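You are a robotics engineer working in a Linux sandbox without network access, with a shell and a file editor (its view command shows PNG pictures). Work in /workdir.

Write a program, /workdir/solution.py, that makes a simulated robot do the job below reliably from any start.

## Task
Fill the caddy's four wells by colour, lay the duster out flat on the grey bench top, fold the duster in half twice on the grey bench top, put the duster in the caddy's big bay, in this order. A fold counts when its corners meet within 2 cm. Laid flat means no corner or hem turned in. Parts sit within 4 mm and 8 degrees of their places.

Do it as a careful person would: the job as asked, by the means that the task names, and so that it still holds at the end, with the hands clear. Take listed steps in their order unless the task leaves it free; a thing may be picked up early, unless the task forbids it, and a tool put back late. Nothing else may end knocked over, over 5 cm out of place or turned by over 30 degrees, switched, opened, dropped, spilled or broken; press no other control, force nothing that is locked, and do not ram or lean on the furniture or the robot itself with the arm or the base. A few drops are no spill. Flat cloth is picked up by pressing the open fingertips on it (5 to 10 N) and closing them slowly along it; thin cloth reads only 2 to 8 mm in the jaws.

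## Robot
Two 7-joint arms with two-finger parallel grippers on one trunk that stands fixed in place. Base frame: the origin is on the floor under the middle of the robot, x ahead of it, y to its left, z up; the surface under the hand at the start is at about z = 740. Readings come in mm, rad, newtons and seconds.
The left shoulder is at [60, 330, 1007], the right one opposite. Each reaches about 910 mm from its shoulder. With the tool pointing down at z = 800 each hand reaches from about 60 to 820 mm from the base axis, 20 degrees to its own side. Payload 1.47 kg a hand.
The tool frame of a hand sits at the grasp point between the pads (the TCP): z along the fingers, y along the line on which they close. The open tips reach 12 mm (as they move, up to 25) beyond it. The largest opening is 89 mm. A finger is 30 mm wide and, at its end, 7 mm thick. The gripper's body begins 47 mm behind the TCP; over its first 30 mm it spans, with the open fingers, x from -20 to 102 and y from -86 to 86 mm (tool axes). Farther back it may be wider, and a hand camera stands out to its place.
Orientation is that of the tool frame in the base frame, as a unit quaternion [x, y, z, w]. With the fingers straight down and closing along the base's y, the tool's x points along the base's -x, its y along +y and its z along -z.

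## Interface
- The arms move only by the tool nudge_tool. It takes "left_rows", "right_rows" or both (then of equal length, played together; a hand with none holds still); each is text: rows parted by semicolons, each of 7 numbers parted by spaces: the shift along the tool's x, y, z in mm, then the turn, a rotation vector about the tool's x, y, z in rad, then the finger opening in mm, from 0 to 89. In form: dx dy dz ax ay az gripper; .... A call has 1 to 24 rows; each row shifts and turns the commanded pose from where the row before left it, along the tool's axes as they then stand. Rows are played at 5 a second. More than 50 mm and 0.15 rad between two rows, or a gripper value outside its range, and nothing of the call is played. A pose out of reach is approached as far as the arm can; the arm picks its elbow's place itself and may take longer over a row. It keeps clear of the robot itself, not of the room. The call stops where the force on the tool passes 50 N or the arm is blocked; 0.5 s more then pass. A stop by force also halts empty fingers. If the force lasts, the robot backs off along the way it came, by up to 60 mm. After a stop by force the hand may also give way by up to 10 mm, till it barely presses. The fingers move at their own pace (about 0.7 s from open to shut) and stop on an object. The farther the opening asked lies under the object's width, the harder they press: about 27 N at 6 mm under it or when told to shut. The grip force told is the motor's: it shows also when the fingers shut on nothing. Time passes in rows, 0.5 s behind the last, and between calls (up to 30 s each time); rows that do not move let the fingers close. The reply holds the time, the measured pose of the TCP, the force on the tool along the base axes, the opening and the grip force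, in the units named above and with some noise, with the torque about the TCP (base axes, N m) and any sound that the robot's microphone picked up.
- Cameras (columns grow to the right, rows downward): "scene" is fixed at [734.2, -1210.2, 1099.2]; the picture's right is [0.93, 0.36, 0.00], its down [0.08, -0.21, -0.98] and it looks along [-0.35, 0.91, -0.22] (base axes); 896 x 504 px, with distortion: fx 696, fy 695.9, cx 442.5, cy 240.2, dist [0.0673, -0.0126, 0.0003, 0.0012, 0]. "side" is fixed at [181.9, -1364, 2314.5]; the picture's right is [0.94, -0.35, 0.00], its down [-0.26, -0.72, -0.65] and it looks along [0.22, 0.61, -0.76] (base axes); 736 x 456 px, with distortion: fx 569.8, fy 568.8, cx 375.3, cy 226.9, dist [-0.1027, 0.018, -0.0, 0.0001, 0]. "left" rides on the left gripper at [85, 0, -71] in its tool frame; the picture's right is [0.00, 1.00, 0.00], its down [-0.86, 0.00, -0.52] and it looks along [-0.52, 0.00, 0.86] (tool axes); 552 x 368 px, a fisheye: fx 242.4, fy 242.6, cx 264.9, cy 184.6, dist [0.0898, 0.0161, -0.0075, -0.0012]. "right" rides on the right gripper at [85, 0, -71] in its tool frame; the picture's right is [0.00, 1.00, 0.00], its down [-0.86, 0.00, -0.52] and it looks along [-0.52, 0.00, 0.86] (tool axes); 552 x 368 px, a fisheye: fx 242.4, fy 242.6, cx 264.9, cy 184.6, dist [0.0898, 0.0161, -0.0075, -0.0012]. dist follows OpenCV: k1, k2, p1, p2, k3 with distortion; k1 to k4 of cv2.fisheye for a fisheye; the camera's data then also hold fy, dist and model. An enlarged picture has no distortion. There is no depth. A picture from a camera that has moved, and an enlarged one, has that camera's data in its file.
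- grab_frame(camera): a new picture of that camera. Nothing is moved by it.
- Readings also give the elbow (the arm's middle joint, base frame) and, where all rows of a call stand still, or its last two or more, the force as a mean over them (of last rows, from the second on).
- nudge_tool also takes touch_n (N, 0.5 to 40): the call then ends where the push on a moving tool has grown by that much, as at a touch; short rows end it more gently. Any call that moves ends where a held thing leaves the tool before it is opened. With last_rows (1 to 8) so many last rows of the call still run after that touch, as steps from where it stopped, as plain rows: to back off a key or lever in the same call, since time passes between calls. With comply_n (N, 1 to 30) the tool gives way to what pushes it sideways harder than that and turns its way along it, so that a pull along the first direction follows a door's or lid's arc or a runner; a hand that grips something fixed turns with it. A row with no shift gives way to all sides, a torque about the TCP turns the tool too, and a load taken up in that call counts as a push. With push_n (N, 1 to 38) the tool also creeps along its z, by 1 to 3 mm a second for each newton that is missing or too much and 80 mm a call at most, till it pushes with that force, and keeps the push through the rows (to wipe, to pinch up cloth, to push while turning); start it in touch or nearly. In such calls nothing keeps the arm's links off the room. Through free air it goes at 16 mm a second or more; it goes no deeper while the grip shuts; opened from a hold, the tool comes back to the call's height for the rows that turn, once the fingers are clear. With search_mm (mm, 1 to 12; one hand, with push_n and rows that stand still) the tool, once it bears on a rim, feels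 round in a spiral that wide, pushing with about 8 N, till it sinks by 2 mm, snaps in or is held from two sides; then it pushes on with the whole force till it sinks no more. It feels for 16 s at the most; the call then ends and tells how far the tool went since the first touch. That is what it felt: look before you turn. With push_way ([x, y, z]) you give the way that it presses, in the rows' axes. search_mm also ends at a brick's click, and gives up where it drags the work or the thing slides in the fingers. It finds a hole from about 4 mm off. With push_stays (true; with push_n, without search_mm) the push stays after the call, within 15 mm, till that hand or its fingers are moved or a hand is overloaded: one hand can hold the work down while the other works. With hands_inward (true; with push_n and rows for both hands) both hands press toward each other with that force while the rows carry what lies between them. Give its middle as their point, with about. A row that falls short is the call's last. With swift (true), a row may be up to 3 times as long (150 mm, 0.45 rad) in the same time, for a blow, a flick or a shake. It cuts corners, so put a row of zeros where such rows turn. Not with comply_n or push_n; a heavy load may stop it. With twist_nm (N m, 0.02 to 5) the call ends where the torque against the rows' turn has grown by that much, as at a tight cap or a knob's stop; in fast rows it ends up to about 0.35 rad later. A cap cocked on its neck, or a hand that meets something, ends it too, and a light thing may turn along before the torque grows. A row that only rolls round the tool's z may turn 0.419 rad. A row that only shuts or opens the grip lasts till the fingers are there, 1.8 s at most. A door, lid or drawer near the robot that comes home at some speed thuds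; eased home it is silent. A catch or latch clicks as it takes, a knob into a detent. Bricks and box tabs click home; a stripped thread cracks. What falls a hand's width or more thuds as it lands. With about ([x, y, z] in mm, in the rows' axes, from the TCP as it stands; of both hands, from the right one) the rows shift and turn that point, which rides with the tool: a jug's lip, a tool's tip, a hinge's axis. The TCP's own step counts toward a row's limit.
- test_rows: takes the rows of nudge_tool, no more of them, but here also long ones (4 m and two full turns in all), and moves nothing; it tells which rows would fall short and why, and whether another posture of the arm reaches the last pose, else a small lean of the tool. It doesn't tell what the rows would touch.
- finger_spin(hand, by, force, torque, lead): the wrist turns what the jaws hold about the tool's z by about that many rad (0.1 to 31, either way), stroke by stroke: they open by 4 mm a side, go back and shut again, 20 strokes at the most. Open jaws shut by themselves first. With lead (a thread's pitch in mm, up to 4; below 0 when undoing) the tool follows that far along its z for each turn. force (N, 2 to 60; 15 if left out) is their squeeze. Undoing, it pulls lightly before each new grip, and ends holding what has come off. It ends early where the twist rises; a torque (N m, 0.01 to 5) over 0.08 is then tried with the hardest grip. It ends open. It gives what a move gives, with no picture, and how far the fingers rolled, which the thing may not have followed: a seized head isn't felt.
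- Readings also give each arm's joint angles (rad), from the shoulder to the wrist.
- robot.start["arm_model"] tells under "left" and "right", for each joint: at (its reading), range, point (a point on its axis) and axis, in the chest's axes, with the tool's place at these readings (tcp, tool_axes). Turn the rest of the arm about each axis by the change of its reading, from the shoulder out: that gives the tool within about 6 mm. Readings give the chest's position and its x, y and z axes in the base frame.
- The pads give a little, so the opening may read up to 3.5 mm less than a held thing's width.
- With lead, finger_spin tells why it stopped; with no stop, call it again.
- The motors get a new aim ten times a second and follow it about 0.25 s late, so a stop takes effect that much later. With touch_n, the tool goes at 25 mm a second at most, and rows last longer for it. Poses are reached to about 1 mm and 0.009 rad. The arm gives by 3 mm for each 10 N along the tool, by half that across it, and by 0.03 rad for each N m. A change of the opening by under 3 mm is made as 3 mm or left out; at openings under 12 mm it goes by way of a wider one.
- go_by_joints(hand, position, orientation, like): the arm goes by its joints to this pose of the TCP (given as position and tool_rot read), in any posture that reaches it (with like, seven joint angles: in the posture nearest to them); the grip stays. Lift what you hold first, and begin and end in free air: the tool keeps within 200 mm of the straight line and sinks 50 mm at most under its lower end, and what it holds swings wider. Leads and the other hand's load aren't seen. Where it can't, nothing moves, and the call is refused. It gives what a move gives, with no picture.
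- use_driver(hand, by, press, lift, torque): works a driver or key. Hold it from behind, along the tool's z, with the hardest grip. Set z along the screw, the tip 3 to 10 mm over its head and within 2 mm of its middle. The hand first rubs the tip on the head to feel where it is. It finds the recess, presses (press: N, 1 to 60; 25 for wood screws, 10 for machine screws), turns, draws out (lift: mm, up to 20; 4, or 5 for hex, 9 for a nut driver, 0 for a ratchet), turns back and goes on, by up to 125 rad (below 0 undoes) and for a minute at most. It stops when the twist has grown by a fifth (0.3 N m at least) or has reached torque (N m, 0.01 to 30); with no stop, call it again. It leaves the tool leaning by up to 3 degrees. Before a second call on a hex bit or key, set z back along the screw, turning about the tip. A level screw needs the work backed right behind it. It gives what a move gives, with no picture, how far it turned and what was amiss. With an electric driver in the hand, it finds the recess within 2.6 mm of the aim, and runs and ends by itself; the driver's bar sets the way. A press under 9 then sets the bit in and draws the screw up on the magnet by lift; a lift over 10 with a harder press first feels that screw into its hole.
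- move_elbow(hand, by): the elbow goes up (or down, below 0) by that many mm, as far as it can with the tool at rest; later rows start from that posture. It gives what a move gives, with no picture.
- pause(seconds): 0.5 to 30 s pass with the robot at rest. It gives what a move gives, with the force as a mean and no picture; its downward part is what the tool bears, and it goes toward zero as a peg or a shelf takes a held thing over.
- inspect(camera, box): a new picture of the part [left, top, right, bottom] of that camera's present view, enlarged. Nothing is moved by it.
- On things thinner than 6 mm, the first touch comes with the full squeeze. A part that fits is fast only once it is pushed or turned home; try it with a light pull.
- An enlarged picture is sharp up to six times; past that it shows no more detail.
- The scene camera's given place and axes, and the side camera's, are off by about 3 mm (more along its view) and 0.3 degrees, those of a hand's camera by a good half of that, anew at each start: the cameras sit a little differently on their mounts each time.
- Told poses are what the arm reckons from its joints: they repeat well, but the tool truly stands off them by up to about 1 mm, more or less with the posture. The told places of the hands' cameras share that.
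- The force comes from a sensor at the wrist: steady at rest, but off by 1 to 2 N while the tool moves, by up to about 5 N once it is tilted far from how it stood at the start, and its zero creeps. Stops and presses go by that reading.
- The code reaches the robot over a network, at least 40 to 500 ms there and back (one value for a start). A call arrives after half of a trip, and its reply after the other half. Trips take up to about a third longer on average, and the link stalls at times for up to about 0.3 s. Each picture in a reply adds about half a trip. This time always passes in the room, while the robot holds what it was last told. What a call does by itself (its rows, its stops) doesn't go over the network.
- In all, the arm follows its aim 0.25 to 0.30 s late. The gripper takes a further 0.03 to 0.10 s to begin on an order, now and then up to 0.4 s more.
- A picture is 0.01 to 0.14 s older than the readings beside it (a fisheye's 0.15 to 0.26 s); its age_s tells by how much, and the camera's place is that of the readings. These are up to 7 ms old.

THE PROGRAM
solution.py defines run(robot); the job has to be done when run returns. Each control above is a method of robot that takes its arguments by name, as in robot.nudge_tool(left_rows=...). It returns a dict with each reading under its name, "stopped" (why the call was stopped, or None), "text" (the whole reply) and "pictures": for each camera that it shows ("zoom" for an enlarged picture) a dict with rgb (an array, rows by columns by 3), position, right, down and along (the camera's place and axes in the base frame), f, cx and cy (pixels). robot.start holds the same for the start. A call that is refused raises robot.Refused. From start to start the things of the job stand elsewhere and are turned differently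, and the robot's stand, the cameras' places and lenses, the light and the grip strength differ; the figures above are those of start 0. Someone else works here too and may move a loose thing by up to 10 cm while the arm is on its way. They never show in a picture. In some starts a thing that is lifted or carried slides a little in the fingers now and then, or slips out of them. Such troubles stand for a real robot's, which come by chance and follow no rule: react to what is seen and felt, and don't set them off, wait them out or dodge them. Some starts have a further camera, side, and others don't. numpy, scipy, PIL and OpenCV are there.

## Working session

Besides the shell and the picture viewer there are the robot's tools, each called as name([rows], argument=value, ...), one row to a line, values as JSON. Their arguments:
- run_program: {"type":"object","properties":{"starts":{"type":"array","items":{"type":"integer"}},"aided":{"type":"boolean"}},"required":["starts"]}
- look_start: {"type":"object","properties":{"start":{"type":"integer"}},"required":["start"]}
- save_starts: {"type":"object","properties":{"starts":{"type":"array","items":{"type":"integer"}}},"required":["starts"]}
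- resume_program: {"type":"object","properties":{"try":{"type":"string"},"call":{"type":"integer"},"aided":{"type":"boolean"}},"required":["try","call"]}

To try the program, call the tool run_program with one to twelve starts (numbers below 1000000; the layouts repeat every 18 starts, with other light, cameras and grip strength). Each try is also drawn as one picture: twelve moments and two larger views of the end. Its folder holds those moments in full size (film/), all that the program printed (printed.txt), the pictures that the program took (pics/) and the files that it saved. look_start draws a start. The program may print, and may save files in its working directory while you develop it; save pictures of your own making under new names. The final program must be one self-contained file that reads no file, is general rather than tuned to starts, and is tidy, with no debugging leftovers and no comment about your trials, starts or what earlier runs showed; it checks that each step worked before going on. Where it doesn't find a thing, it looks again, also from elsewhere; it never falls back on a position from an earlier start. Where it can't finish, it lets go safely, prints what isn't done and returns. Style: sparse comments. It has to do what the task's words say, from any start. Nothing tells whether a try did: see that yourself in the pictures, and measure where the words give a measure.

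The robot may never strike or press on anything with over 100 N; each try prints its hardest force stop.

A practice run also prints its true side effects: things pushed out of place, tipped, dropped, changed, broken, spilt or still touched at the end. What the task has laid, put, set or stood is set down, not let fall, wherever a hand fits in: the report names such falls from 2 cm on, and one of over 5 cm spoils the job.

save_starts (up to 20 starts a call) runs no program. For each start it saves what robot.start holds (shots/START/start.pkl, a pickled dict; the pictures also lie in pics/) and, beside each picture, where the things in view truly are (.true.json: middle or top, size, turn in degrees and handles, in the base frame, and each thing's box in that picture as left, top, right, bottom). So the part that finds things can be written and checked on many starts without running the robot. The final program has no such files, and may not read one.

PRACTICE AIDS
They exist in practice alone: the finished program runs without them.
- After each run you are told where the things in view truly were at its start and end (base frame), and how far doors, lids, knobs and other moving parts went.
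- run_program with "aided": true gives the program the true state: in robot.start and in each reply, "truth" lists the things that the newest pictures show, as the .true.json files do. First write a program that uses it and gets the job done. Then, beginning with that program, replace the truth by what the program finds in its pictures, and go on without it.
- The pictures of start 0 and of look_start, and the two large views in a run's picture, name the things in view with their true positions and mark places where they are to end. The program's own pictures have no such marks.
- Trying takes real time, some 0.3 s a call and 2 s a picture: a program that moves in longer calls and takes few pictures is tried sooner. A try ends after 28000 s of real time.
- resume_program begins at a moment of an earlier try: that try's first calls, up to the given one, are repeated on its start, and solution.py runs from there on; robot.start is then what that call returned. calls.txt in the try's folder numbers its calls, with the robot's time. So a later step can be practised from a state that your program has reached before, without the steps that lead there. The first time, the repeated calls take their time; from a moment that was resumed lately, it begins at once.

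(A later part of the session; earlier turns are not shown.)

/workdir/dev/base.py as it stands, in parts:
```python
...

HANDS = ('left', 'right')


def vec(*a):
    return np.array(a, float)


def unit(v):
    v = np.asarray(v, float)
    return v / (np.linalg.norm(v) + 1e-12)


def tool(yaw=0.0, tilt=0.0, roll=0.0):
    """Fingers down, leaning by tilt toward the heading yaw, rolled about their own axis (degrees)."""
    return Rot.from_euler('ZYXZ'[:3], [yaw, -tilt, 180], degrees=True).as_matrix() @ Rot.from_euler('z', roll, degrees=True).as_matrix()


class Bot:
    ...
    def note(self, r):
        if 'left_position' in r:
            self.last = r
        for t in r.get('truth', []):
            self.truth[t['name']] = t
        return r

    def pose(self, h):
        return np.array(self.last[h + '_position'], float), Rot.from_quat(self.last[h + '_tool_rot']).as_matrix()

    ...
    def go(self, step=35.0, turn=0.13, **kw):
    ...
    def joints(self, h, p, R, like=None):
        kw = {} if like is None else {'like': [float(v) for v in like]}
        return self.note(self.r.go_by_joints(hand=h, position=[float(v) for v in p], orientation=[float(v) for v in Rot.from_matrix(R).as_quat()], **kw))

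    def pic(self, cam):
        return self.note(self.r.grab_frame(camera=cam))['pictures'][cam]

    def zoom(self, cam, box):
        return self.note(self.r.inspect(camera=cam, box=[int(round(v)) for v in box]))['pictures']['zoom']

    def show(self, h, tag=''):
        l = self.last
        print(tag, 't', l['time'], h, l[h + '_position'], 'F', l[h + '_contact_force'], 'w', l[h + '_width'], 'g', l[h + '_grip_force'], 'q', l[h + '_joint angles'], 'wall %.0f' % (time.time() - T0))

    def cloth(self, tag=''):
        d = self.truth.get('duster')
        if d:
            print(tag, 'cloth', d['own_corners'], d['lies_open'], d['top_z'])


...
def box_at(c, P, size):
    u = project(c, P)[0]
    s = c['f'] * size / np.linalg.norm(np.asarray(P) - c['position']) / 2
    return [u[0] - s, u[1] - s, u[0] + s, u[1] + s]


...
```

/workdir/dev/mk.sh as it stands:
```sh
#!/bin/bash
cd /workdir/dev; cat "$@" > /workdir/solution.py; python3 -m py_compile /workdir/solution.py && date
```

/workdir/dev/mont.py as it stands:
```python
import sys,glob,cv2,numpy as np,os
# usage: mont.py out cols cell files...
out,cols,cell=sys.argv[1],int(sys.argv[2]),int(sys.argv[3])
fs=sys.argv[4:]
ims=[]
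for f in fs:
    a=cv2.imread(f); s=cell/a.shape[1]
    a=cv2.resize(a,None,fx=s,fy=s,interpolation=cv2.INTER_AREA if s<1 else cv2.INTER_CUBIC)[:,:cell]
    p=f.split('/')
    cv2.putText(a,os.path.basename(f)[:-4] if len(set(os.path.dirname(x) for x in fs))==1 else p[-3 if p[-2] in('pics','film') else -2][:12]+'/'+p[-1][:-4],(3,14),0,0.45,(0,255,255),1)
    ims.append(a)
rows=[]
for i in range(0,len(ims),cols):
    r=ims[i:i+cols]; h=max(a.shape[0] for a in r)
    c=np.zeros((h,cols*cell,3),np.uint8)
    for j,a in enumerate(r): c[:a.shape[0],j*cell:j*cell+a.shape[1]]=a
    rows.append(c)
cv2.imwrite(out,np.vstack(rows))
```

View /workdir/v/a.png

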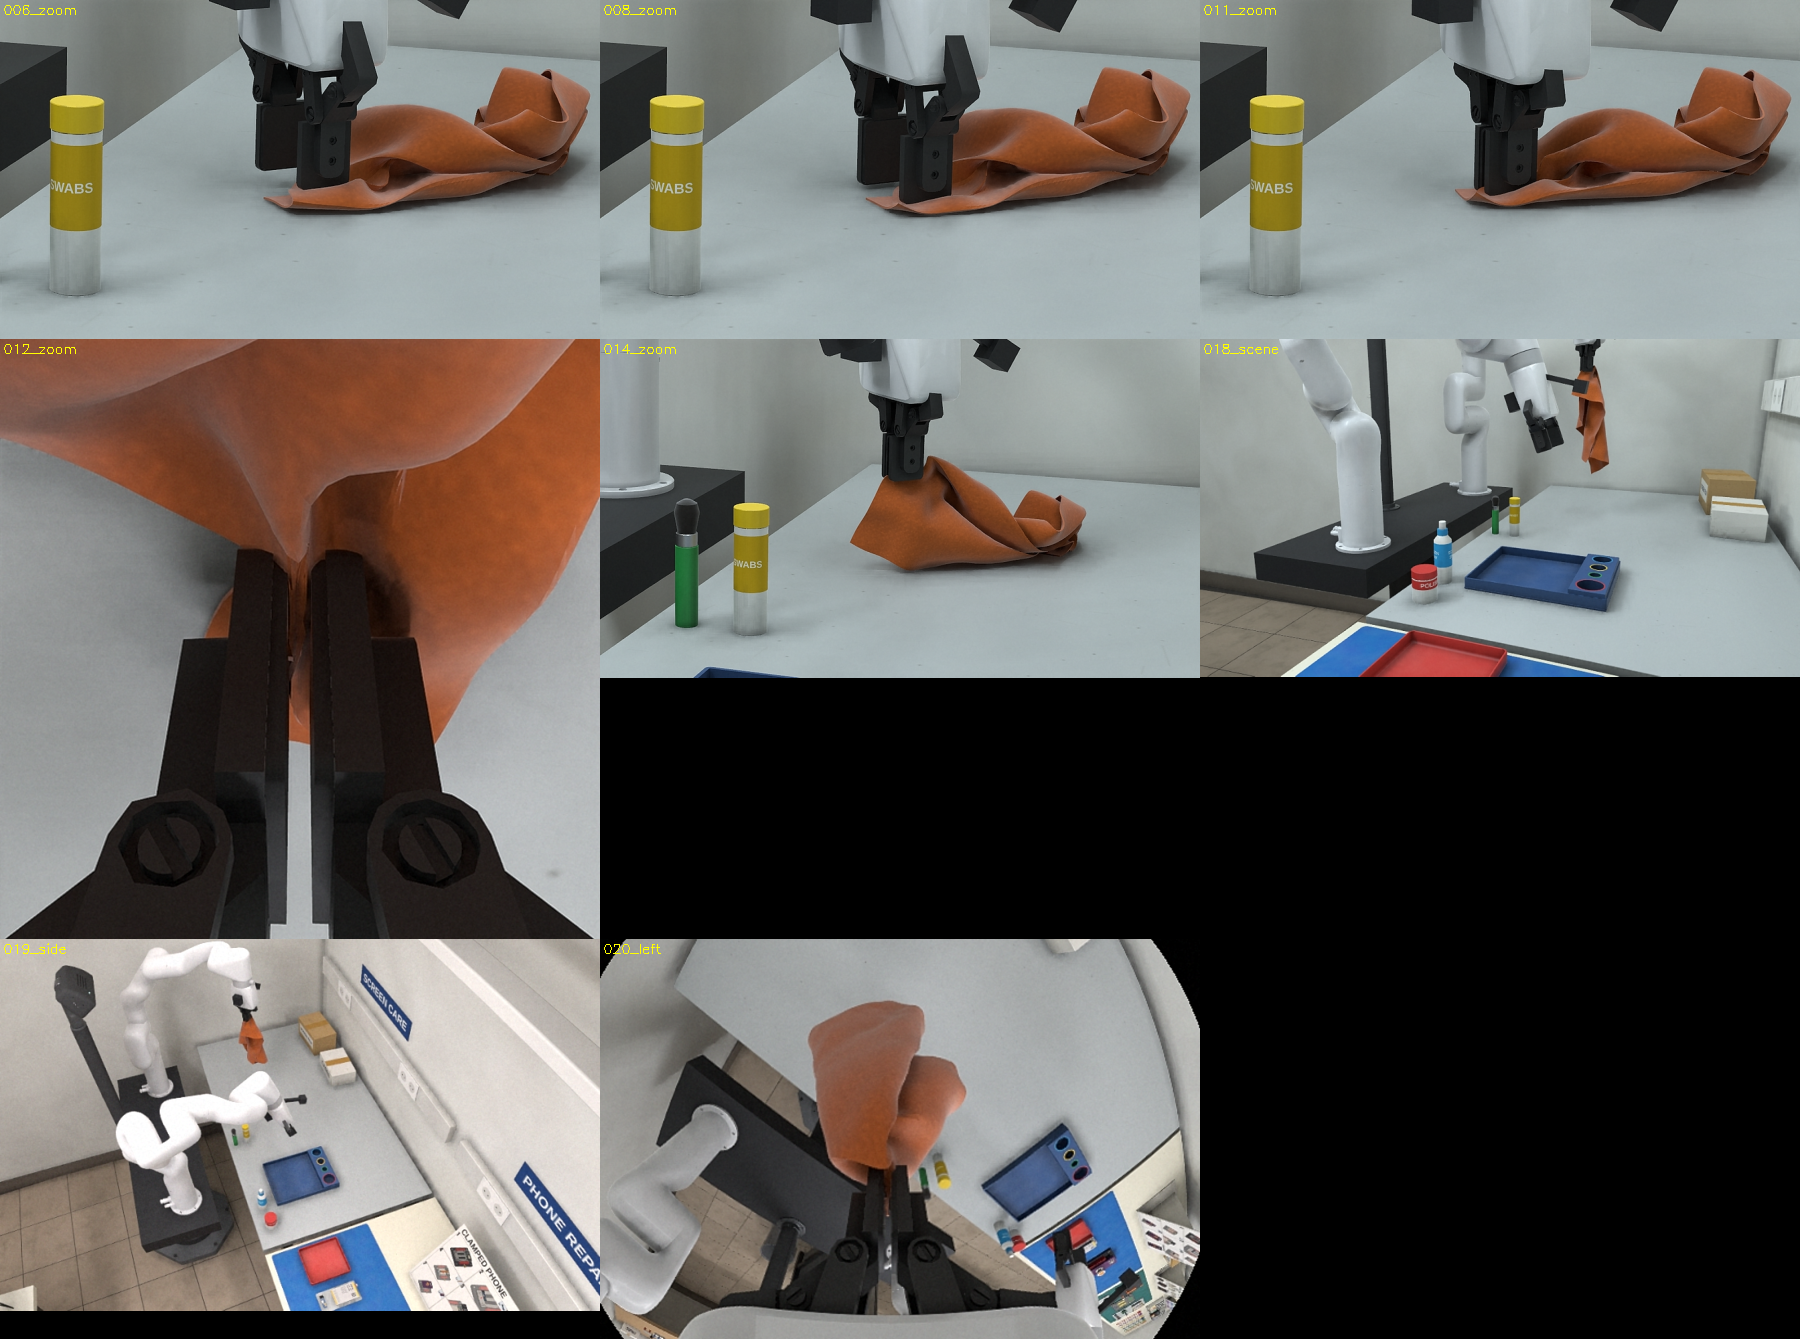

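```bash
cd /workdir/dev && cat > kin.py <<'E'


class Chain:
    """Kinematics of one arm, from the robot's own arm model."""

    def __init__(self, model, chest, axes):
        A = np.array(axes, float).T
        self.at = np.array(model['at'])
        self.lo, self.hi = np.array(model['range']).T
        self.points = np.array(model['point']) @ A.T + chest
        self.axes = np.array([unit(a) for a in np.array(model['axis']) @ A.T])
        self.tcp = A @ model['tcp'] + chest
        self.R = Rot.from_matrix(A @ np.array(model['tool_axes']).T).as_matrix()
        self.K = [np.cross(np.eye(3), a) for a in self.axes]
        self.K2 = [k @ k for k in self.K]

    def forward(self, q):
        M, t = np.eye(3), np.zeros(3)
        P, W = np.empty((7, 3)), np.empty((7, 3))
        for i, d in enumerate(q - self.at):
            P[i], W[i] = M @ self.points[i] + t, M @ self.axes[i]
            M = M @ (np.eye(3) + math.sin(d) * self.K[i] + (1 - math.cos(d)) * self.K2[i])
            t = P[i] - M @ self.points[i]
        return M @ self.tcp + t, M @ self.R, P, W

    def solve(self, p, R, q, rounds=60, margin=0.08):
        q = np.array(q, float)
        lo, hi = self.lo + margin, self.hi - margin
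        for _ in range(rounds):
            c, C, P, W = self.forward(q)
            e = np.r_[p - c, 250 * cv2.Rodrigues(R @ C.T)[0].ravel()]
            n = np.linalg.norm(e)
            if n < 0.5:
                return q
            J = np.vstack([np.cross(W, c - P).T, 250 * W.T])
            e *= min(1, 90 / n)
            dq = J.T @ np.linalg.solve(J @ J.T + 60 * np.eye(6), e)
            out = (q + dq < lo) | (q + dq > hi)
            if out.any():
                J[:, out] = 0
                dq = J.T @ np.linalg.solve(J @ J.T + 60 * np.eye(6), e)
            q = np.clip(q + dq * min(1, 0.4 / (np.abs(dq).max() + 1e-9)), lo, hi)
        return None


def aim(z, x):
    """Tool axes with the fingers along z and the camera side toward x."""
    z = unit(z)
    x = unit(np.asarray(x, float) - z * (np.asarray(x, float) @ z))
    return np.stack([x, np.cross(z, x), z], 1)
E
cat > t_kin.py <<'E'
exec(open('base.py').read()+open('kin.py').read())
import pickle
s=pickle.load(open('../shots/0/start.pkl','rb'))
C={h:Chain(s['arm_model'][h],np.array(s['chest position']),s['chest axes']) for h in HANDS}
np.set_printoptions(precision=2,suppress=True)
print(C['left'].forward(np.array([0.34, 0.005, 0.056, 1.421, 0.0, 1.714, 1.155]))[:2])
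print(C['right'].forward(np.array([0.829, -0.463, -0.684, 2.4, -0.473, 0.805, 0.428]))[:2])
print(C['left'].forward(np.zeros(7))); print(C['right'].forward(np.zeros(7))[2])
q0=np.array([0,0,0,2.0,0,1.0,0])
t=time.time()
for yaw in (30,45,60,90):
  for tilt in (60,90):
    for p in ([500,150,880],[620,150,880],[420,100,900]):
      print(yaw,tilt,p,C['right'].solve(np.array(p),tool(yaw,tilt),q0))
print(time.time()-t)
E
python3 t_kin.py
```

```text
(array([ 482.78,  152.95, 1179.08]), array([[ 0.73,  0.69,  0.  ],
       [ 0.69, -0.73, -0.  ],
       [ 0.  ,  0.  , -1.  ]]))
(array([ 500.03, -300.18,  999.79]), array([[ 0.94, -0.  ,  0.34],
       [-0.  , -1.  ,  0.  ],
       [ 0.34, -0.  , -0.94]]))
(array([ -40.82,  329.72, 1889.18]), array([[-1., -0.,  0.],
       [ 0., -1., -0.],
       [ 0., -0.,  1.]]), array([[  60.17,  329.79, 1006.9 ],
       [  60.17,  329.79, 1006.9 ],
       [  60.16,  329.84, 1299.86],
       [ 112.64,  329.73, 1299.92],
       [  35.19,  329.75, 1642.42],
       [  35.19,  329.75, 1642.42],
       [ -40.87,  329.76, 1739.38]]), array([[ 0.,  0., -1.],
       [ 0.,  1.,  0.],
       [ 0., -0., -1.],
       [ 0.,  1.,  0.],
       [-0.,  0., -1.],
       [ 0.,  1.,  0.],
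       [-0.,  0., -1.]]))
[[  60.03 -330.21 1006.9 ]
 [  60.03 -330.21 1006.9 ]
 [  60.07 -330.18 1299.91]
 [ 112.58 -330.23 1299.86]
 [  35.08 -330.25 1642.31]
 [  35.08 -330.25 1642.31]
 [ -40.88 -330.29 1739.33]]
30 60 [500, 150, 880] [ 1.88  1.11 -1.32  2.12 -0.6  -0.57  1.57]
30 60 [620, 150, 880] [ 1.3   0.9  -0.78  1.81 -0.28 -0.43  0.87]
30 60 [420, 100, 900] [-1.05 -0.65  2.04  2.52  0.24 -0.55  0.57]
30 90 [500, 150, 880] [ 0.56  1.13  0.58  1.87  0.27 -1.52 -0.56]
30 90 [620, 150, 880] [ 0.66  1.15  0.24  1.57  0.25 -1.2  -0.31]
30 90 [420, 100, 900] [ 1.13  0.84 -0.    2.28  0.61 -1.55 -0.01]
45 60 [500, 150, 880] [ 0.64  0.58  0.29  2.19  0.26 -0.69 -0.29]
45 60 [620, 150, 880] [ 0.45  0.77  0.32  1.83  0.05 -0.47 -0.29]
45 60 [420, 100, 900] [ 0.83  0.34  0.15  2.53  0.26 -0.79 -0.14]
45 90 [500, 150, 880] [ 0.99  0.98 -0.15  2.01  0.12 -1.4   0.11]
45 90 [620, 150, 880] [ 0.43  1.15  0.35  1.64 -0.22 -1.13 -0.23]
45 90 [420, 100, 900] [ 1.58  0.99 -0.68  2.39  0.32 -1.49  0.56]
60 60 [500, 150, 880] [ 0.88  0.44 -0.07  1.93  2.47  0.34 -2.59]
60 60 [620, 150, 880] [-0.07  1.07  1.14  1.7   0.82 -0.33 -1.73]
60 60 [420, 100, 900] [ 1.55  0.58 -0.97  2.44 -0.67 -0.98  0.68]
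60 90 [500, 150, 880] [ 1.22  1.16 -0.68  1.93 -0.11 -1.5   0.62]
60 90 [620, 150, 880] [ 0.6   0.75 -0.02  1.77  2.6   1.03 -2.83]
60 90 [420, 100, 900] [ 2.95 -1.27 -2.16  2.44 -0.48 -1.26 -0.94]
90 60 [500, 150, 880] [ 0.46  0.51  0.23  1.89  1.56  0.67 -2.23]
90 60 [620, 150, 880] [ 0.24  0.83  0.42  1.44  1.09  0.68 -1.93]
90 60 [420, 100, 900] [ 0.71  0.21 -0.04  2.24  1.72  0.76 -2.32]
90 90 [500, 150, 880] [ 0.54  0.68 -0.02  1.92  2.04  1.32 -2.66]
90 90 [620, 150, 880] [ 0.31  0.96  0.17  1.42  1.79  1.19 -2.45]
90 90 [420, 100, 900] [ 0.74  0.44 -0.24  2.3   2.08  1.45 -2.73]
0.04601287841796875
```

```bash
cd /workdir/dev && cat > ex.py <<'E'


def head(d):
    return math.degrees(math.atan2(d[1], d[0]))


def near_yaw(a, ref=0, period=180):
    return (a - ref + period / 2) % period - period / 2 + ref


def pinch(b, h, p, R, w=36, force=7, rate=4):
    b.go(**{h: [(vec(p[0], p[1], 830), R, w), (vec(p[0], p[1], 774), R, w)]})
    b.go(**{h: (vec(p[0], p[1], 750), R, w)}, step=4, touch_n=4)
    b.show(h, 'touch')
    gs = [w, w] + list(np.arange(w - rate, 0, -rate)) + [0, 0]
    b.note(b.r.nudge_tool(**{h + '_rows': ';'.join('0 0 0 0 0 0 %d' % g for g in gs)}, push_n=force))
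    b.grip[h] = 0
    b.show(h, 'pinch')


def top_view(b, h, c, size=520, z=1010):
    b.go(**{h: (vec(c[0] - 80, c[1], z), tool(0, 31), 89)})
    cam = dict(b.r.start['pictures'].get(h) or CAM)
    p, R = b.pose(h)
    cam.update(position=p + R @ vec(85, 0, -71), right=R[:, 1], down=R @ vec(-0.856, 0, -0.517), along=R @ vec(-0.517, 0, 0.856))
    return b.zoom(h, box_at(cam, [c[0], c[1], 740], size * 0.85))


def hand_zoom(b, h, P, size):
    cam = dict(CAM)
    p, R = b.pose(h)
    cam.update(position=p + R @ vec(85, 0, -71), right=R[:, 1], down=R @ vec(-0.856, 0, -0.517), along=R @ vec(-0.517, 0, 0.856))
    return b.zoom(h, box_at(cam, P, size))


CAM = dict(f=242.4, fy=242.6, cx=264.9, cy=184.6, dist=[0.0898, 0.0161, -0.0075, -0.0012], model='fisheye')
SC0 = dict(position=vec(734.2, -1210.2, 1099.2), right=vec(0.9346, 0.3557, 0), down=vec(0.0788, -0.207, -0.9752), along=vec(-0.3469, 0.9114, -0.2215), f=696, cx=442.5, cy=240.2)
E
cat > e2.py <<'E'
def run(robot):
    b = Bot(robot)
    b.go(left=[(vec(560, 30, 1060), tool(0)), (vec(560, 60, 1000),), (vec(560, 380, 790),)], step=30); b.show('left')
    b.go(left=[(None, None, 60), (vec(560, 380, 900),)])
    top_view(b, 'left', (560, 220)); b.cloth()
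    c = vec(*b.truth['duster']['own_corners'][0]); m = vec(*b.truth['duster']['centre'])
    d = unit((m - c)[:2])
    p = c[:2] + 25 * d
    R = tool(near_yaw(head(d), 30))
    pinch(b, 'left', p, R)
    b.zoom('scene', box_at(SC0, [p[0], p[1], 760], 200))
    b.go(left=[(vec(p[0], p[1], 850),), (vec(480, 200, 1220),)], step=30); b.show('left', 'lift')
    b.go(right=(vec(480, -180, 980), tool(80, 80)))
    b.note(robot.pause(seconds=1))
    for a in (-90, -45, 0, 45, 90):
        b.go(left=(vec(480, 200, 1220), tool(a - 20)))
        hand_zoom(b, 'right', [480, 200, 1000], 460); b.cloth()
    b.go(left=[(vec(560, 30, 1150), tool(0)), (vec(560, 60, 1060),), (vec(560, 430, 790),)], right=[(vec(400, -300, 1000), tool(0, 30)), (None,), (None,)], step=30); b.show('left')
    b.go(left=[(None, None, 60), (vec(560, 430, 900),)])
    top_view(b, 'left', (560, 220)); b.cloth()
E
./mk.sh base.py ex.py e2.py
```

```text
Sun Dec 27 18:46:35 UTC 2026
```

resume_program(try="003_start0", call=16, aided=true)

```text
start 0: the program crashed; ended at 64 s after 13 calls; force stops 0; side effects: cd cloth is still touched; picture: runs/004_start0/film.png
truly, at the start (base frame, mm): screen spray middle [337.0, -456.0, 800.0], turned 122.0 degrees; swab tube middle [368.0, -121.0, 789.0], turned -180.0 degrees; dust brush middle [317.0, -123.0, 790.0], turned -99.0 degrees; polish jar middle [344.0, -540.0, 768.0], turned 64.0 degrees; duster middle [518.0, 184.0, 758.0], its own corners [[518.0, 269.0, 756.0], [561.0, 202.0, 741.0], [414.0, 86.0, 741.0], [501.0, 249.0, 751.0]], 25% lying open; grey bench top top [635.0, -30.0, 740.0], turned -90.0 degrees; caddy's big bay top [488.0, -375.0, 744.0], turned -90.0 degrees; cleaning caddy middle [520.0, -375.0, 755.0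], turned -90.0 degrees; scrap tray middle [475.0, -748.0, 752.0], turned 0.0 degrees
truly, at the end (base frame, mm): screen spray middle [337.0, -456.0, 800.0], turned 122.0 degrees; swab tube middle [368.0, -121.0, 789.0], turned -180.0 degrees; dust brush middle [317.0, -123.0, 790.0], turned -99.0 degrees; polish jar middle [344.0, -540.0, 768.0], turned 64.0 degrees; duster middle [465.0, 194.0, 1022.0], its own corners [[508.0, 203.0, 1178.0], [490.0, 247.0, 962.0], [420.0, 197.0, 835.0], [508.0, 181.0, 938.0]], 12% lying open; grey bench top top [635.0, -30.0, 740.0], turned -90.0 degrees; caddy's big bay top [488.0, -375.0, 744.0], turned -90.0 degrees; cleaning caddy middle [520.0, -375.0, 755.0], turned -90.0 degrees
 t 29.3 left [558.7, 380.3, 790.8] F [0.2, 0.2, 0.0] w 3.0 g 18.8 q [-0.052, 0.37, -0.047, 2.115, 0.023, 0.658, -0.115] wall 88
 cloth [[627.0, 86.0, 741.0], [583.0, 158.0, 741.0], [489.0, 376.0, 744.0], [539.0, 265.0, 741.0]] 0.43 767.0
stopped: stopped in row 5 (left hand): the force on the tool changed by as much as was asked; the commanded pose now lies on the row's line, as far along as the tool got
touch t 40.3 left [624.5, 110.2, 767.0] F [-0.1, 0.0, 1.6] w 35.9 g 0.0 q [0.068, 0.744, 0.368, 1.627, -0.333, 0.834, 2.299] wall 107
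pinch t 48.4 left [625.2, 109.9, 766.7] F [1.1, 0.2, 6.0] w 3.3 g 9.7 q [0.072, 0.744, 0.363, 1.627, -0.332, 0.827, 2.304] wall 131
lift t 53.6 left [479.4, 201.2, 1216.2] F [0.2, 0.0, -0.2] w 3.0 g 8.9 q [-0.08, -0.005, 0.375, 1.316, 0.003, 1.829, 2.025] wall 149
Traceback (most recent call last):
  File "solution.py", line 187, in run
    hand_zoom(b, 'right', [480, 200, 1000], 460); b.cloth()
    ~~~~~~~~~^^^^^^^^^^^^^^^^^^^^^^^^^^^^^^^^^^^
  File "solution.py", line 166, in hand_zoom
    return b.zoom(h, box_at(cam, P, size))
           ~~~~~~^^^^^^^^^^^^^^^^^^^^^^^^^
  File "solution.py", line 94, in zoom
    return self.note(self.r.inspect(camera=cam, box=[int(round(v)) for v in box]))['pictures']['zoom']
                     ~~~~~~~~~~~~~~^^^^^^^^^^^^^^^^^^^^^^^^^^^^^^^^^^^^^^^^^^^^^^
Refused: -76 is not a number from 0 to 368
```

```bash
cd /workdir; R=runs/004_start0; cat $R/calls.txt; python3 dev/mont.py v/a.png 3 600 $(ls $R/pics/*.png | grep -v 000_) $R/film/11*.png
```

```text
1 5.0 s go_by_joints
2 8.4 s go_by_joints
3 10.1 s nudge_tool
4 10.3 s inspect
5 12.0 s nudge_tool
6 12.1 s inspect
7 15.9 s nudge_tool
8 16.1 s inspect
9 16.3 s inspect
10 18.1 s nudge_tool
11 18.2 s inspect
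12 21.4 s nudge_tool
13 23.1 s pause
14 23.2 s grab_frame
15 23.5 s grab_frame
16 23.7 s grab_frame
17 29.3 s nudge_tool
18 31.6 s nudge_tool
19 33.7 s nudge_tool
20 33.8 s inspect
21 38.6 s nudge_tool
22 40.3 s nudge_tool
23 48.4 s nudge_tool
24 48.6 s inspect
25 53.6 s nudge_tool
26 56.9 s nudge_tool
27 58.6 s pause
28 63.6 s nudge_tool
```

View /workdir/v/a.png

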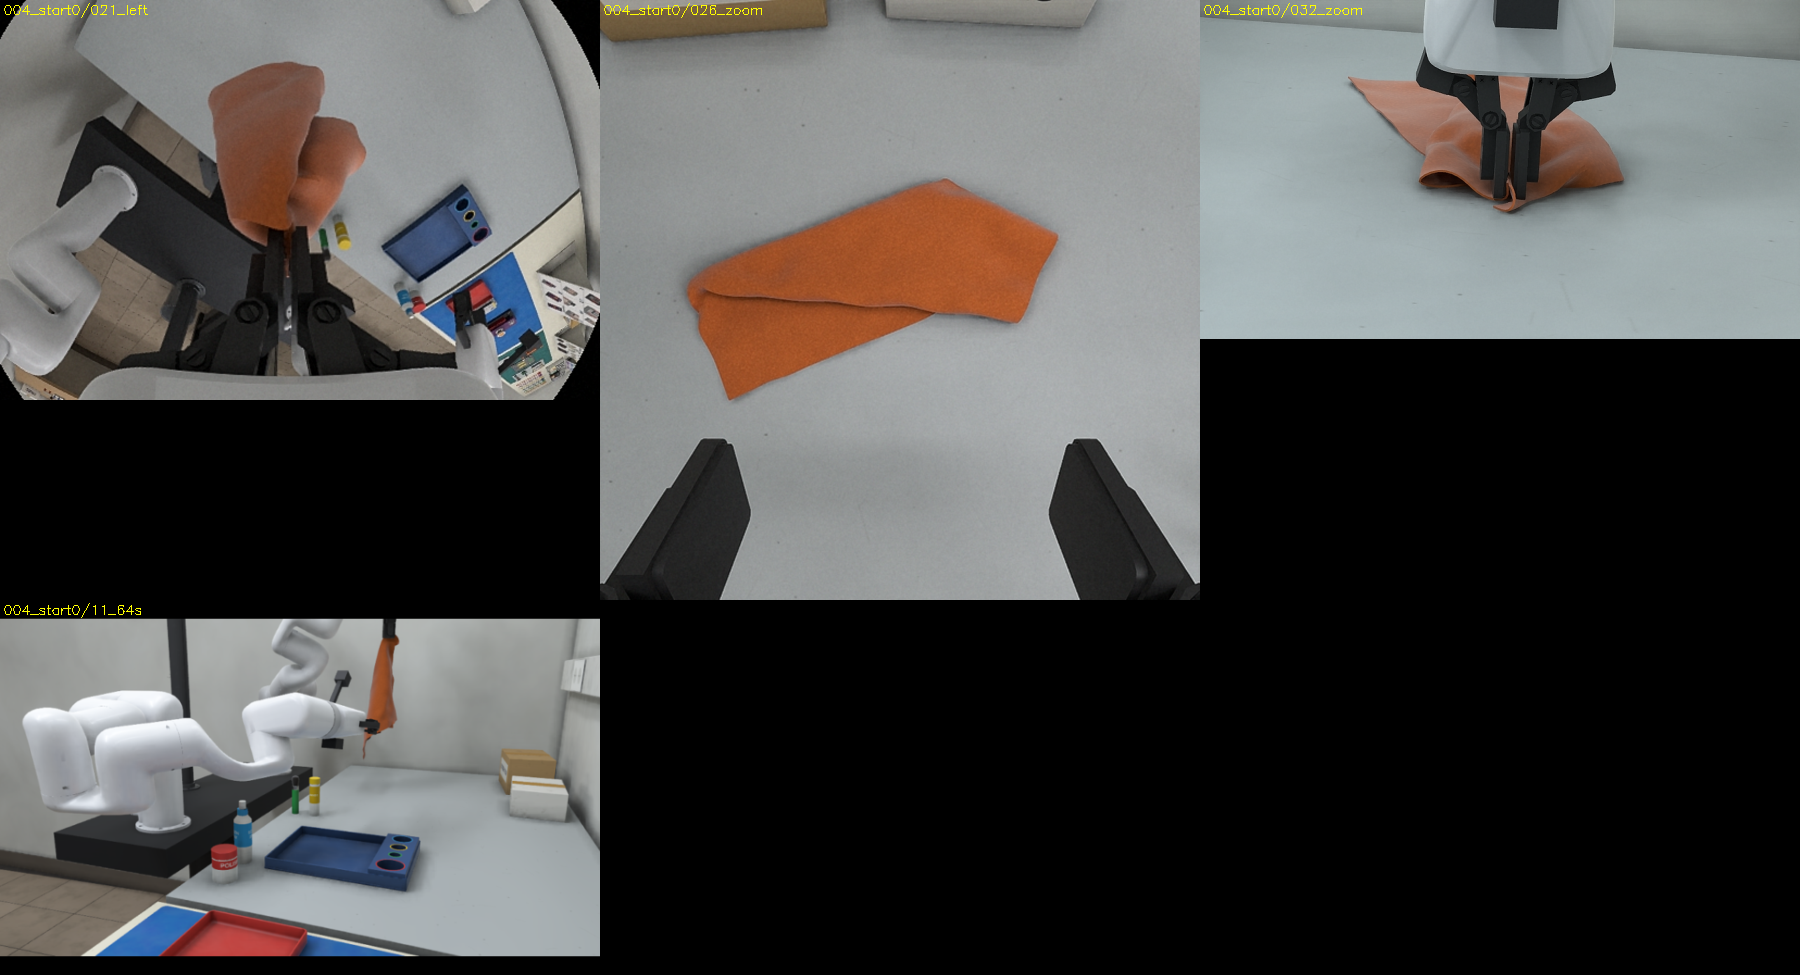

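```bash
cd /workdir/dev && python3 - <<'E'
s=open('base.py').read()
s=s.replace("box=[int(round(v)) for v in box]","box=[int(round(min(max(v, 0), m))) for v, m in zip(box, SIZE[cam] * 2)]")
s=s.replace("HANDS = ('left', 'right')","HANDS = ('left', 'right')\nSIZE = dict(left=(552, 368), right=(552, 368), scene=(896, 504), side=(736, 456))")
open('base.py','w').write(s)
E
cat > e2.py <<'E'
def run(robot):
    b = Bot(robot)
    for a in (45, 0, -45, -90):
        b.go(left=(vec(480, 200, 1180), tool(a)))
        b.zoom('scene', [470, 0, 670, 260]); b.cloth()
    b.go(left=[(vec(560, 30, 1150), tool(-45)), (vec(560, 60, 1060),), (vec(560, 430, 790), tool(-80))], step=30); b.show('left')
    b.go(left=[(None, None, 60), (vec(560, 430, 900),)])
    top_view(b, 'left', (560, 220)); b.cloth()
    b.zoom('scene', box_at(SC0, [560, 220, 760], 400))
E
./mk.sh base.py ex.py e2.py
```

```text
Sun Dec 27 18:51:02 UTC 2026
```

resume_program(try="004_start0", call=25, aided=true)

```text
start 0: the program ran to its end; ended at 76 s after 14 calls; force stops 0; side effects: none; picture: runs/005_start0/film.png
truly, at the start (base frame, mm): screen spray middle [337.0, -456.0, 800.0], turned 122.0 degrees; swab tube middle [368.0, -121.0, 789.0], turned -180.0 degrees; dust brush middle [317.0, -123.0, 790.0], turned -99.0 degrees; polish jar middle [344.0, -540.0, 768.0], turned 64.0 degrees; duster middle [518.0, 184.0, 758.0], its own corners [[518.0, 269.0, 756.0], [561.0, 202.0, 741.0], [414.0, 86.0, 741.0], [501.0, 249.0, 751.0]], 25% lying open; grey bench top top [635.0, -30.0, 740.0], turned -90.0 degrees; caddy's big bay top [488.0, -375.0, 744.0], turned -90.0 degrees; cleaning caddy middle [520.0, -375.0, 755.0], turned -90.0 degrees; scrap tray middle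 [475.0, -748.0, 752.0], turned 0.0 degrees
truly, at the end (base frame, mm): screen spray middle [337.0, -456.0, 800.0], turned 122.0 degrees; swab tube middle [368.0, -121.0, 789.0], turned -180.0 degrees; dust brush middle [317.0, -123.0, 790.0], turned -99.0 degrees; polish jar middle [344.0, -540.0, 768.0], turned 64.0 degrees; duster middle [568.0, 263.0, 746.0], its own corners [[542.0, 462.0, 741.0], [533.0, 262.0, 742.0], [575.0, 70.0, 744.0], [598.0, 182.0, 743.0]], 42% lying open; grey bench top top [635.0, -30.0, 740.0], turned -90.0 degrees; caddy's big bay top [488.0, -375.0, 744.0], turned -90.0 degrees; cleaning caddy middle [520.0, -375.0, 755.0], turned -90.0 degrees
 cloth [[449.0, 190.0, 1141.0], [481.0, 156.0, 924.0], [532.0, 211.0, 798.0], [447.0, 217.0, 900.0]] 0.12 1168.0
 cloth [[451.0, 212.0, 1140.0], [453.0, 165.0, 924.0], [531.0, 168.0, 798.0], [467.0, 234.0, 900.0]] 0.12 1168.0
 cloth [[465.0, 231.0, 1141.0], [436.0, 194.0, 926.0], [498.0, 144.0, 799.0], [494.0, 234.0, 901.0]] 0.13 1168.0
 cloth [[490.0, 235.0, 1142.0], [445.0, 225.0, 925.0], [455.0, 151.0, 798.0], [515.0, 213.0, 900.0]] 0.12 1167.0
 t 70.4 left [560.6, 430.0, 789.1] F [-0.1, 0.1, -0.1] w 3.0 g 8.1 q [-0.368, 0.405, 0.176, 2.072, -0.11, 0.677, -1.517] wall 140
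 cloth [[542.0, 462.0, 741.0], [533.0, 262.0, 742.0], [575.0, 70.0, 744.0], [598.0, 182.0, 743.0]] 0.42 770.0
```

```bash
cd /workdir; R=$(ls -d runs/* | tail -1); python3 dev/mont.py v/a.png 3 600 $(ls $R/pics/*zoom.png)
```

```text
(no output)
```

View /workdir/v/a.png

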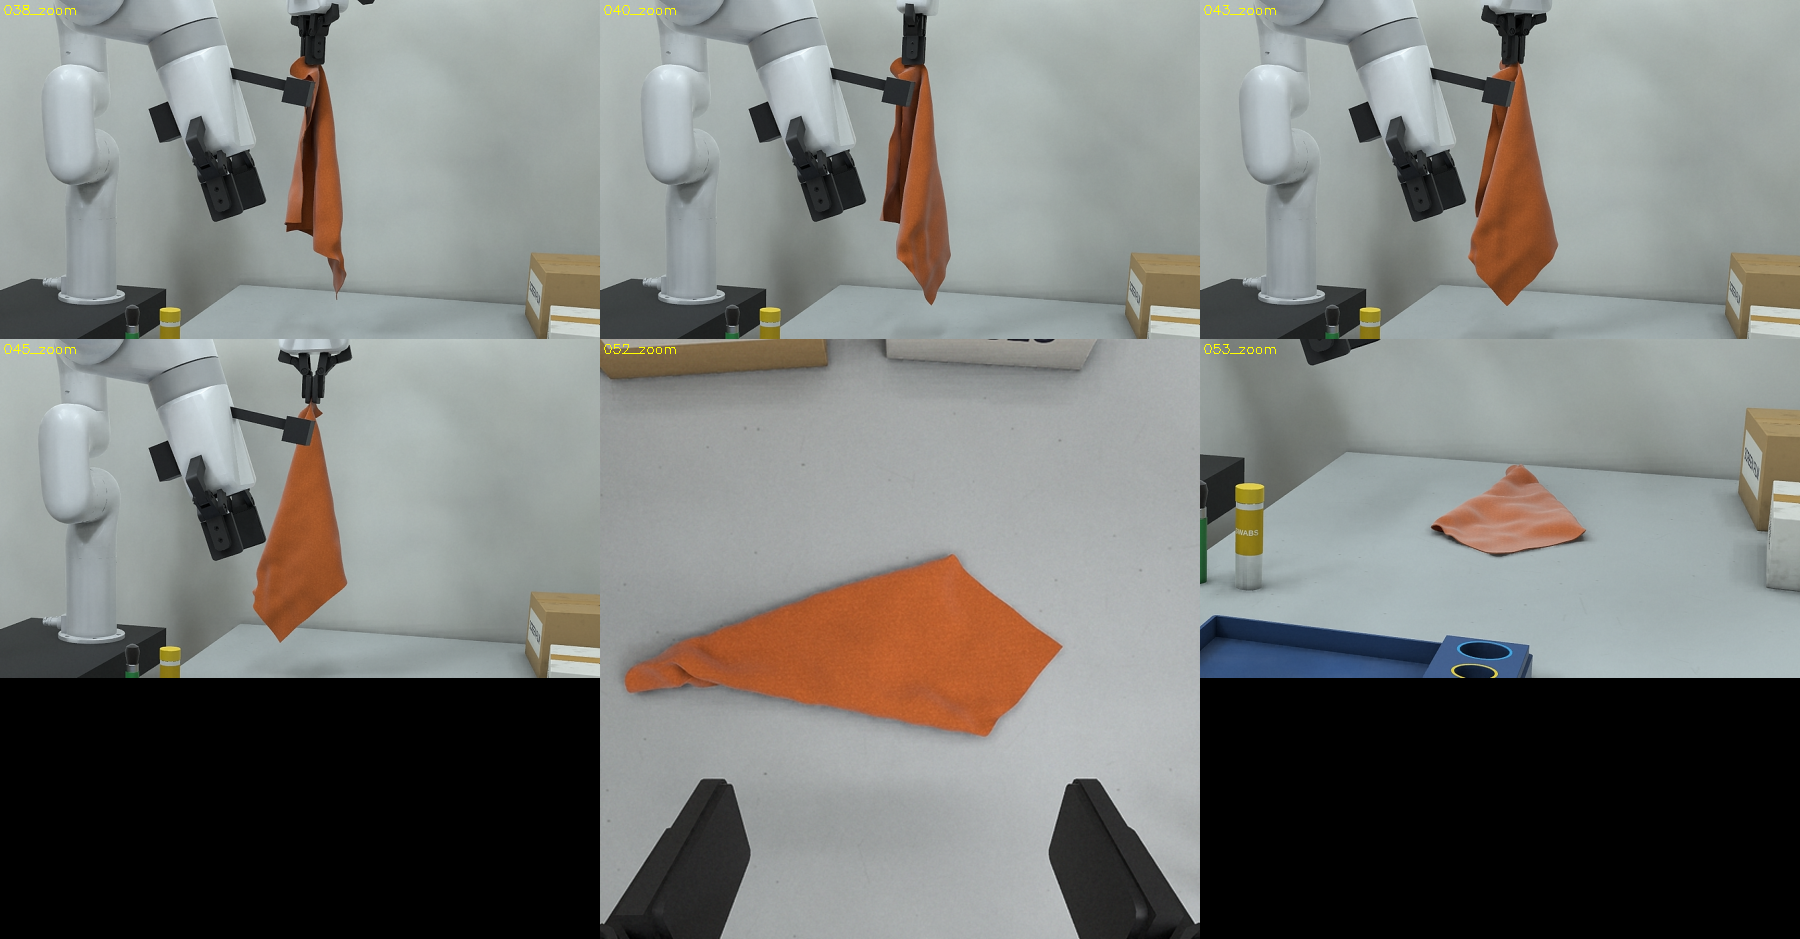

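```bash
cd /workdir/dev && cat > e3.py <<'E'
def run(robot):
    b = Bot(robot)
    sc = robot.start['pictures']['scene']
    c = vec(*b.truth["caddy's big bay"]['top']) + vec(130, 0, 26)
    for n in ('polish jar', 'swab tube', 'dust brush', 'screen spray'):
        b.zoom('scene', box_at(sc, b.truth[n]['centre'], 140))
    R = tool(0, 31)
    b.joints('left', vec(400, 330, 1050), tool(0, 20))
    b.joints('right', c + vec(-37, 0, 130), R); b.show('right')
    hand_zoom(b, 'right', c, 220)
    b.pic('right')
    for w in (60, 40, 20, 0):
        b.go(right=(None, None, w)); b.show('right')
        b.zoom('right', [135, 140, 395, 368])
    b.go(right=(vec(560, c[1] - 100, 950), tool(90), 40))
    b.zoom('scene', box_at(sc, vec(560, c[1] - 100, 1020), 330))
    b.go(right=(vec(560, c[1] - 100, 950), tool(0), 40))
    b.zoom('scene', box_at(sc, vec(560, c[1] - 100, 1020), 330))
    b.show('right')
E
./mk.sh base.py ex.py e3.py
```

```text
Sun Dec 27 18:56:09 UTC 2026
```

run_program(starts=[0,7,13,16], aided=true)

```text
start 0: the program ran to its end; ended at 20 s after 20 calls; force stops 0; side effects: none; picture: runs/006_start0/film.png
truly, at the start (base frame, mm): screen spray middle [337.0, -456.0, 800.0], turned 122.0 degrees; swab tube middle [368.0, -121.0, 789.0], turned -180.0 degrees; dust brush middle [317.0, -123.0, 790.0], turned -99.0 degrees; polish jar middle [344.0, -540.0, 768.0], turned 64.0 degrees; duster middle [518.0, 184.0, 758.0], its own corners [[518.0, 269.0, 756.0], [561.0, 202.0, 741.0], [414.0, 86.0, 741.0], [501.0, 249.0, 751.0]], 25% lying open; grey bench top top [635.0, -30.0, 740.0], turned -90.0 degrees; caddy's big bay top [488.0, -375.0, 744.0], turned -90.0 degrees; cleaning caddy middle [520.0, -375.0, 755.0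], turned -90.0 degrees; scrap tray middle [475.0, -748.0, 752.0], turned 0.0 degrees
truly, at the end (base frame, mm): screen spray middle [337.0, -456.0, 800.0], turned 122.0 degrees; swab tube middle [368.0, -121.0, 789.0], turned -180.0 degrees; dust brush middle [317.0, -123.0, 790.0], turned -99.0 degrees; polish jar middle [344.0, -540.0, 768.0], turned 64.0 degrees; duster middle [518.0, 184.0, 758.0], its own corners [[518.0, 269.0, 756.0], [561.0, 202.0, 741.0], [414.0, 86.0, 741.0], [501.0, 249.0, 751.0]], 25% lying open; grey bench top top [635.0, -30.0, 740.0], turned -90.0 degrees; caddy's big bay top [488.0, -375.0, 744.0], turned -90.0 degrees; cleaning caddy middle [520.0, -375.0, 755.0], turned -90.0 degrees; scrap tray middle [475.0, -748.0, 752.0], turned 0.0 degrees
 t 7.0 right [581.0, -374.9, 900.2] F [-0.4, -0.3, 0.2] w 88.8 g 0.1 q [-1.592, 0.431, 1.438, 2.363, -1.073, 0.323, 0.684] wall 12
 t 8.8 right [580.6, -374.8, 900.1] F [0.0, 0.0, -0.1] w 59.9 g 0.1 q [-1.593, 0.431, 1.438, 2.365, -1.072, 0.323, 0.686] wall 16
 t 10.1 right [580.6, -374.8, 900.1] F [0.1, -0.1, 0.0] w 40.0 g 0.0 q [-1.593, 0.431, 1.438, 2.365, -1.072, 0.323, 0.686] wall 18
 t 11.4 right [580.6, -374.8, 900.1] F [0.0, -0.2, 0.0] w 20.0 g 0.0 q [-1.593, 0.431, 1.438, 2.365, -1.072, 0.323, 0.686] wall 20
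 t 12.7 right [580.6, -374.8, 900.1] F [0.0, 0.0, 0.0] w 0.0 g 21.9 q [-1.593, 0.431, 1.438, 2.365, -1.072, 0.323, 0.686] wall 22
 t 19.9 right [559.2, -475.5, 951.1] F [0.0, -0.1, 0.1] w 40.0 g 0.1 q [-1.424, 0.606, 1.396, 1.827, -0.628, 1.265, 0.154] wall 34

start 7: the program ran to its end; ended at 19 s after 20 calls; force stops 0; side effects: none; picture: runs/006_start7/film.png
truly, at the start (base frame, mm): screen spray middle [628.0, 29.0, 800.0], turned 25.0 degrees; swab tube middle [576.0, -433.0, 789.0], turned 50.0 degrees; dust brush middle [552.0, -155.0, 790.0], turned -71.0 degrees; polish jar middle [645.0, -368.0, 768.0], turned -102.0 degrees; duster middle [699.0, 365.0, 761.0], its own corners [[726.0, 457.0, 741.0], [766.0, 386.0, 745.0], [592.0, 283.0, 741.0], [672.0, 417.0, 741.0]], 23% lying open; grey bench top top [835.0, 120.0, 740.0], turned -90.0 degrees; caddy's big bay top [688.0, -225.0, 744.0], turned -90.0 degrees; cleaning caddy middle [720.0, -225.0, 755.0], turned -90.0 degrees
truly, at the end (base frame, mm): screen spray middle [628.0, 29.0, 800.0], turned 25.0 degrees; swab tube middle [576.0, -433.0, 789.0], turned 50.0 degrees; dust brush middle [552.0, -155.0, 790.0], turned -71.0 degrees; polish jar middle [645.0, -368.0, 768.0], turned -102.0 degrees; duster middle [699.0, 365.0, 761.0], its own corners [[726.0, 457.0, 741.0], [766.0, 386.0, 745.0], [592.0, 283.0, 741.0], [672.0, 417.0, 741.0]], 23% lying open; grey bench top top [835.0, 120.0, 740.0], turned -90.0 degrees; caddy's big bay top [688.0, -225.0, 744.0], turned -90.0 degrees; cleaning caddy middle [720.0, -225.0, 755.0], turned -90.0 degrees; scrap tray middle [675.0, -598.0, 752.0], turned 0.0 degrees
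 t 7.1 right [781.5, -226.0, 900.1] F [0.3, -1.1, -0.9] w 88.8 g 0.1 q [0.681, 0.756, -0.661, 1.534, 0.641, 0.496, -0.211] wall 13
 t 8.4 right [781.3, -225.4, 900.2] F [0.1, -1.2, -1.0] w 59.9 g 0.0 q [0.681, 0.756, -0.661, 1.534, 0.639, 0.496, -0.213] wall 16
 t 9.7 right [781.3, -225.5, 900.2] F [0.1, -1.2, -1.1] w 40.0 g 0.0 q [0.681, 0.756, -0.661, 1.534, 0.639, 0.496, -0.213] wall 19
 t 10.9 right [781.3, -225.5, 900.2] F [0.0, -1.1, -1.0] w 20.0 g 0.0 q [0.681, 0.756, -0.661, 1.534, 0.639, 0.496, -0.213] wall 21
 t 12.0 right [781.3, -225.5, 900.2] F [0.2, -1.2, -0.8] w 0.0 g 22.4 q [0.681, 0.756, -0.661, 1.534, 0.639, 0.496, -0.213] wall 23
 t 18.7 right [560.4, -325.2, 951.0] F [-0.2, -0.1, 0.1] w 40.0 g 0.0 q [0.641, 0.147, -0.665, 1.946, 0.108, 1.084, -0.061] wall 33

start 13: the program ran to its end; ended at 18 s after 20 calls; force stops 0; side effects: none; picture: runs/006_start13/film.png
truly, at the start (base frame, mm): screen spray middle [589.0, -520.0, 800.0], turned 28.0 degrees; swab tube middle [632.0, -117.0, 789.0], turned -12.0 degrees; dust brush middle [565.0, -237.0, 790.0], turned -67.0 degrees; polish jar middle [535.0, -336.0, 768.0], turned -91.0 degrees; duster middle [706.0, 189.0, 761.0], its own corners [[664.0, 274.0, 741.0], [744.0, 245.0, 750.0], [690.0, 51.0, 741.0], [653.0, 231.0, 741.0]], 25% lying open; grey bench top top [835.0, -30.0, 740.0], turned -90.0 degrees; caddy's big bay top [688.0, -375.0, 744.0], turned -90.0 degrees
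truly, at the end (base frame, mm): screen spray middle [589.0, -520.0, 800.0], turned 28.0 degrees; swab tube middle [632.0, -117.0, 789.0], turned -12.0 degrees; dust brush middle [565.0, -237.0, 790.0], turned -67.0 degrees; polish jar middle [535.0, -336.0, 768.0], turned -91.0 degrees; duster middle [706.0, 189.0, 761.0], its own corners [[664.0, 274.0, 741.0], [744.0, 245.0, 750.0], [690.0, 51.0, 741.0], [653.0, 231.0, 741.0]], 25% lying open; grey bench top top [835.0, -30.0, 740.0], turned -90.0 degrees; caddy's big bay top [688.0, -375.0, 744.0], turned -90.0 degrees; cleaning caddy middle [720.0, -375.0, 755.0], turned -90.0 degrees; scrap tray middle [675.0, -748.0, 752.0], turned 0.0 degrees
 t 6.4 right [781.0, -375.3, 900.3] F [-0.7, 0.2, 0.5] w 88.9 g 0.0 q [0.426, 0.716, -0.614, 1.557, 0.789, 0.525, -0.562] wall 11
 t 7.8 right [781.0, -375.3, 900.5] F [-0.4, 0.0, 0.6] w 60.1 g 0.0 q [0.426, 0.716, -0.614, 1.557, 0.791, 0.524, -0.564] wall 15
 t 8.9 right [781.0, -375.2, 900.5] F [-0.5, 0.2, 0.5] w 40.2 g 0.0 q [0.426, 0.716, -0.614, 1.557, 0.791, 0.524, -0.564] wall 17
 t 10.4 right [781.0, -375.3, 900.5] F [-0.4, 0.2, 0.5] w 19.9 g 0.1 q [0.426, 0.716, -0.614, 1.557, 0.791, 0.524, -0.564] wall 19
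 t 11.4 right [781.0, -375.3, 900.5] F [-0.4, 0.1, 0.4] w 0.0 g 22.7 q [0.426, 0.716, -0.614, 1.557, 0.791, 0.524, -0.564] wall 21
 t 18.0 right [560.5, -475.7, 950.1] F [0.3, 0.3, 0.0] w 40.2 g 0.1 q [0.401, 0.248, -0.75, 1.857, 0.187, 1.11, -0.414] wall 32

start 16: the program ran to its end; ended at 20 s after 20 calls; force stops 0; side effects: none; picture: runs/006_start16/film.png
truly, at the start (base frame, mm): screen spray middle [348.0, -315.0, 800.0], turned 95.0 degrees; swab tube middle [496.0, -69.0, 789.0], turned 11.0 degrees; dust brush middle [363.0, -176.0, 790.0], turned -58.0 degrees; polish jar middle [427.0, -51.0, 768.0], turned -177.0 degrees; duster middle [421.0, 231.0, 761.0], its own corners [[440.0, 339.0, 750.0], [478.0, 246.0, 743.0], [315.0, 158.0, 741.0], [378.0, 278.0, 741.0]], 21% lying open; grey bench top top [635.0, 20.0, 740.0], turned -90.0 degrees; caddy's big bay top [488.0, -325.0, 744.0], turned -90.0 degrees; cleaning caddy middle [520.0, -325.0, 755.0], turned -90.0 degrees
truly, at the end (base frame, mm): screen spray middle [348.0, -315.0, 800.0], turned 95.0 degrees; swab tube middle [496.0, -69.0, 789.0], turned 11.0 degrees; dust brush middle [363.0, -176.0, 790.0], turned -58.0 degrees; polish jar middle [427.0, -51.0, 768.0], turned -177.0 degrees; duster middle [421.0, 231.0, 761.0], its own corners [[440.0, 339.0, 750.0], [478.0, 246.0, 743.0], [315.0, 158.0, 741.0], [378.0, 278.0, 741.0]], 21% lying open; grey bench top top [635.0, 20.0, 740.0], turned -90.0 degrees; caddy's big bay top [488.0, -325.0, 744.0], turned -90.0 degrees; cleaning caddy middle [520.0, -325.0, 755.0], turned -90.0 degrees; scrap tray middle [475.0, -698.0, 752.0], turned 0.0 degrees
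 t 7.2 right [580.4, -324.8, 899.7] F [-0.7, -1.0, 0.9] w 88.8 g 0.1 q [0.316, 0.026, -0.307, 2.47, -0.03, 0.106, 0.042] wall 12
 t 8.8 right [580.7, -324.9, 900.2] F [-0.7, -1.0, 1.1] w 59.9 g 0.0 q [0.316, 0.026, -0.307, 2.468, -0.028, 0.108, 0.038] wall 16
 t 9.9 right [580.7, -324.9, 900.2] F [-0.7, -1.0, 0.9] w 40.0 g 0.1 q [0.316, 0.026, -0.307, 2.468, -0.028, 0.108, 0.038] wall 18
 t 11.3 right [580.7, -324.9, 900.2] F [-0.7, -1.0, 1.0] w 20.0 g 0.1 q [0.316, 0.026, -0.307, 2.468, -0.028, 0.108, 0.038] wall 20
 t 12.6 right [580.7, -324.9, 900.2] F [-0.7, -1.0, 1.1] w 0.0 g 22.6 q [0.316, 0.026, -0.307, 2.468, -0.028, 0.108, 0.038] wall 22
 t 19.4 right [560.0, -425.3, 950.7] F [0.0, 0.0, -0.1] w 40.0 g 0.1 q [0.209, 0.155, -0.421, 1.916, 0.072, 1.082, -0.237] wall 33
```

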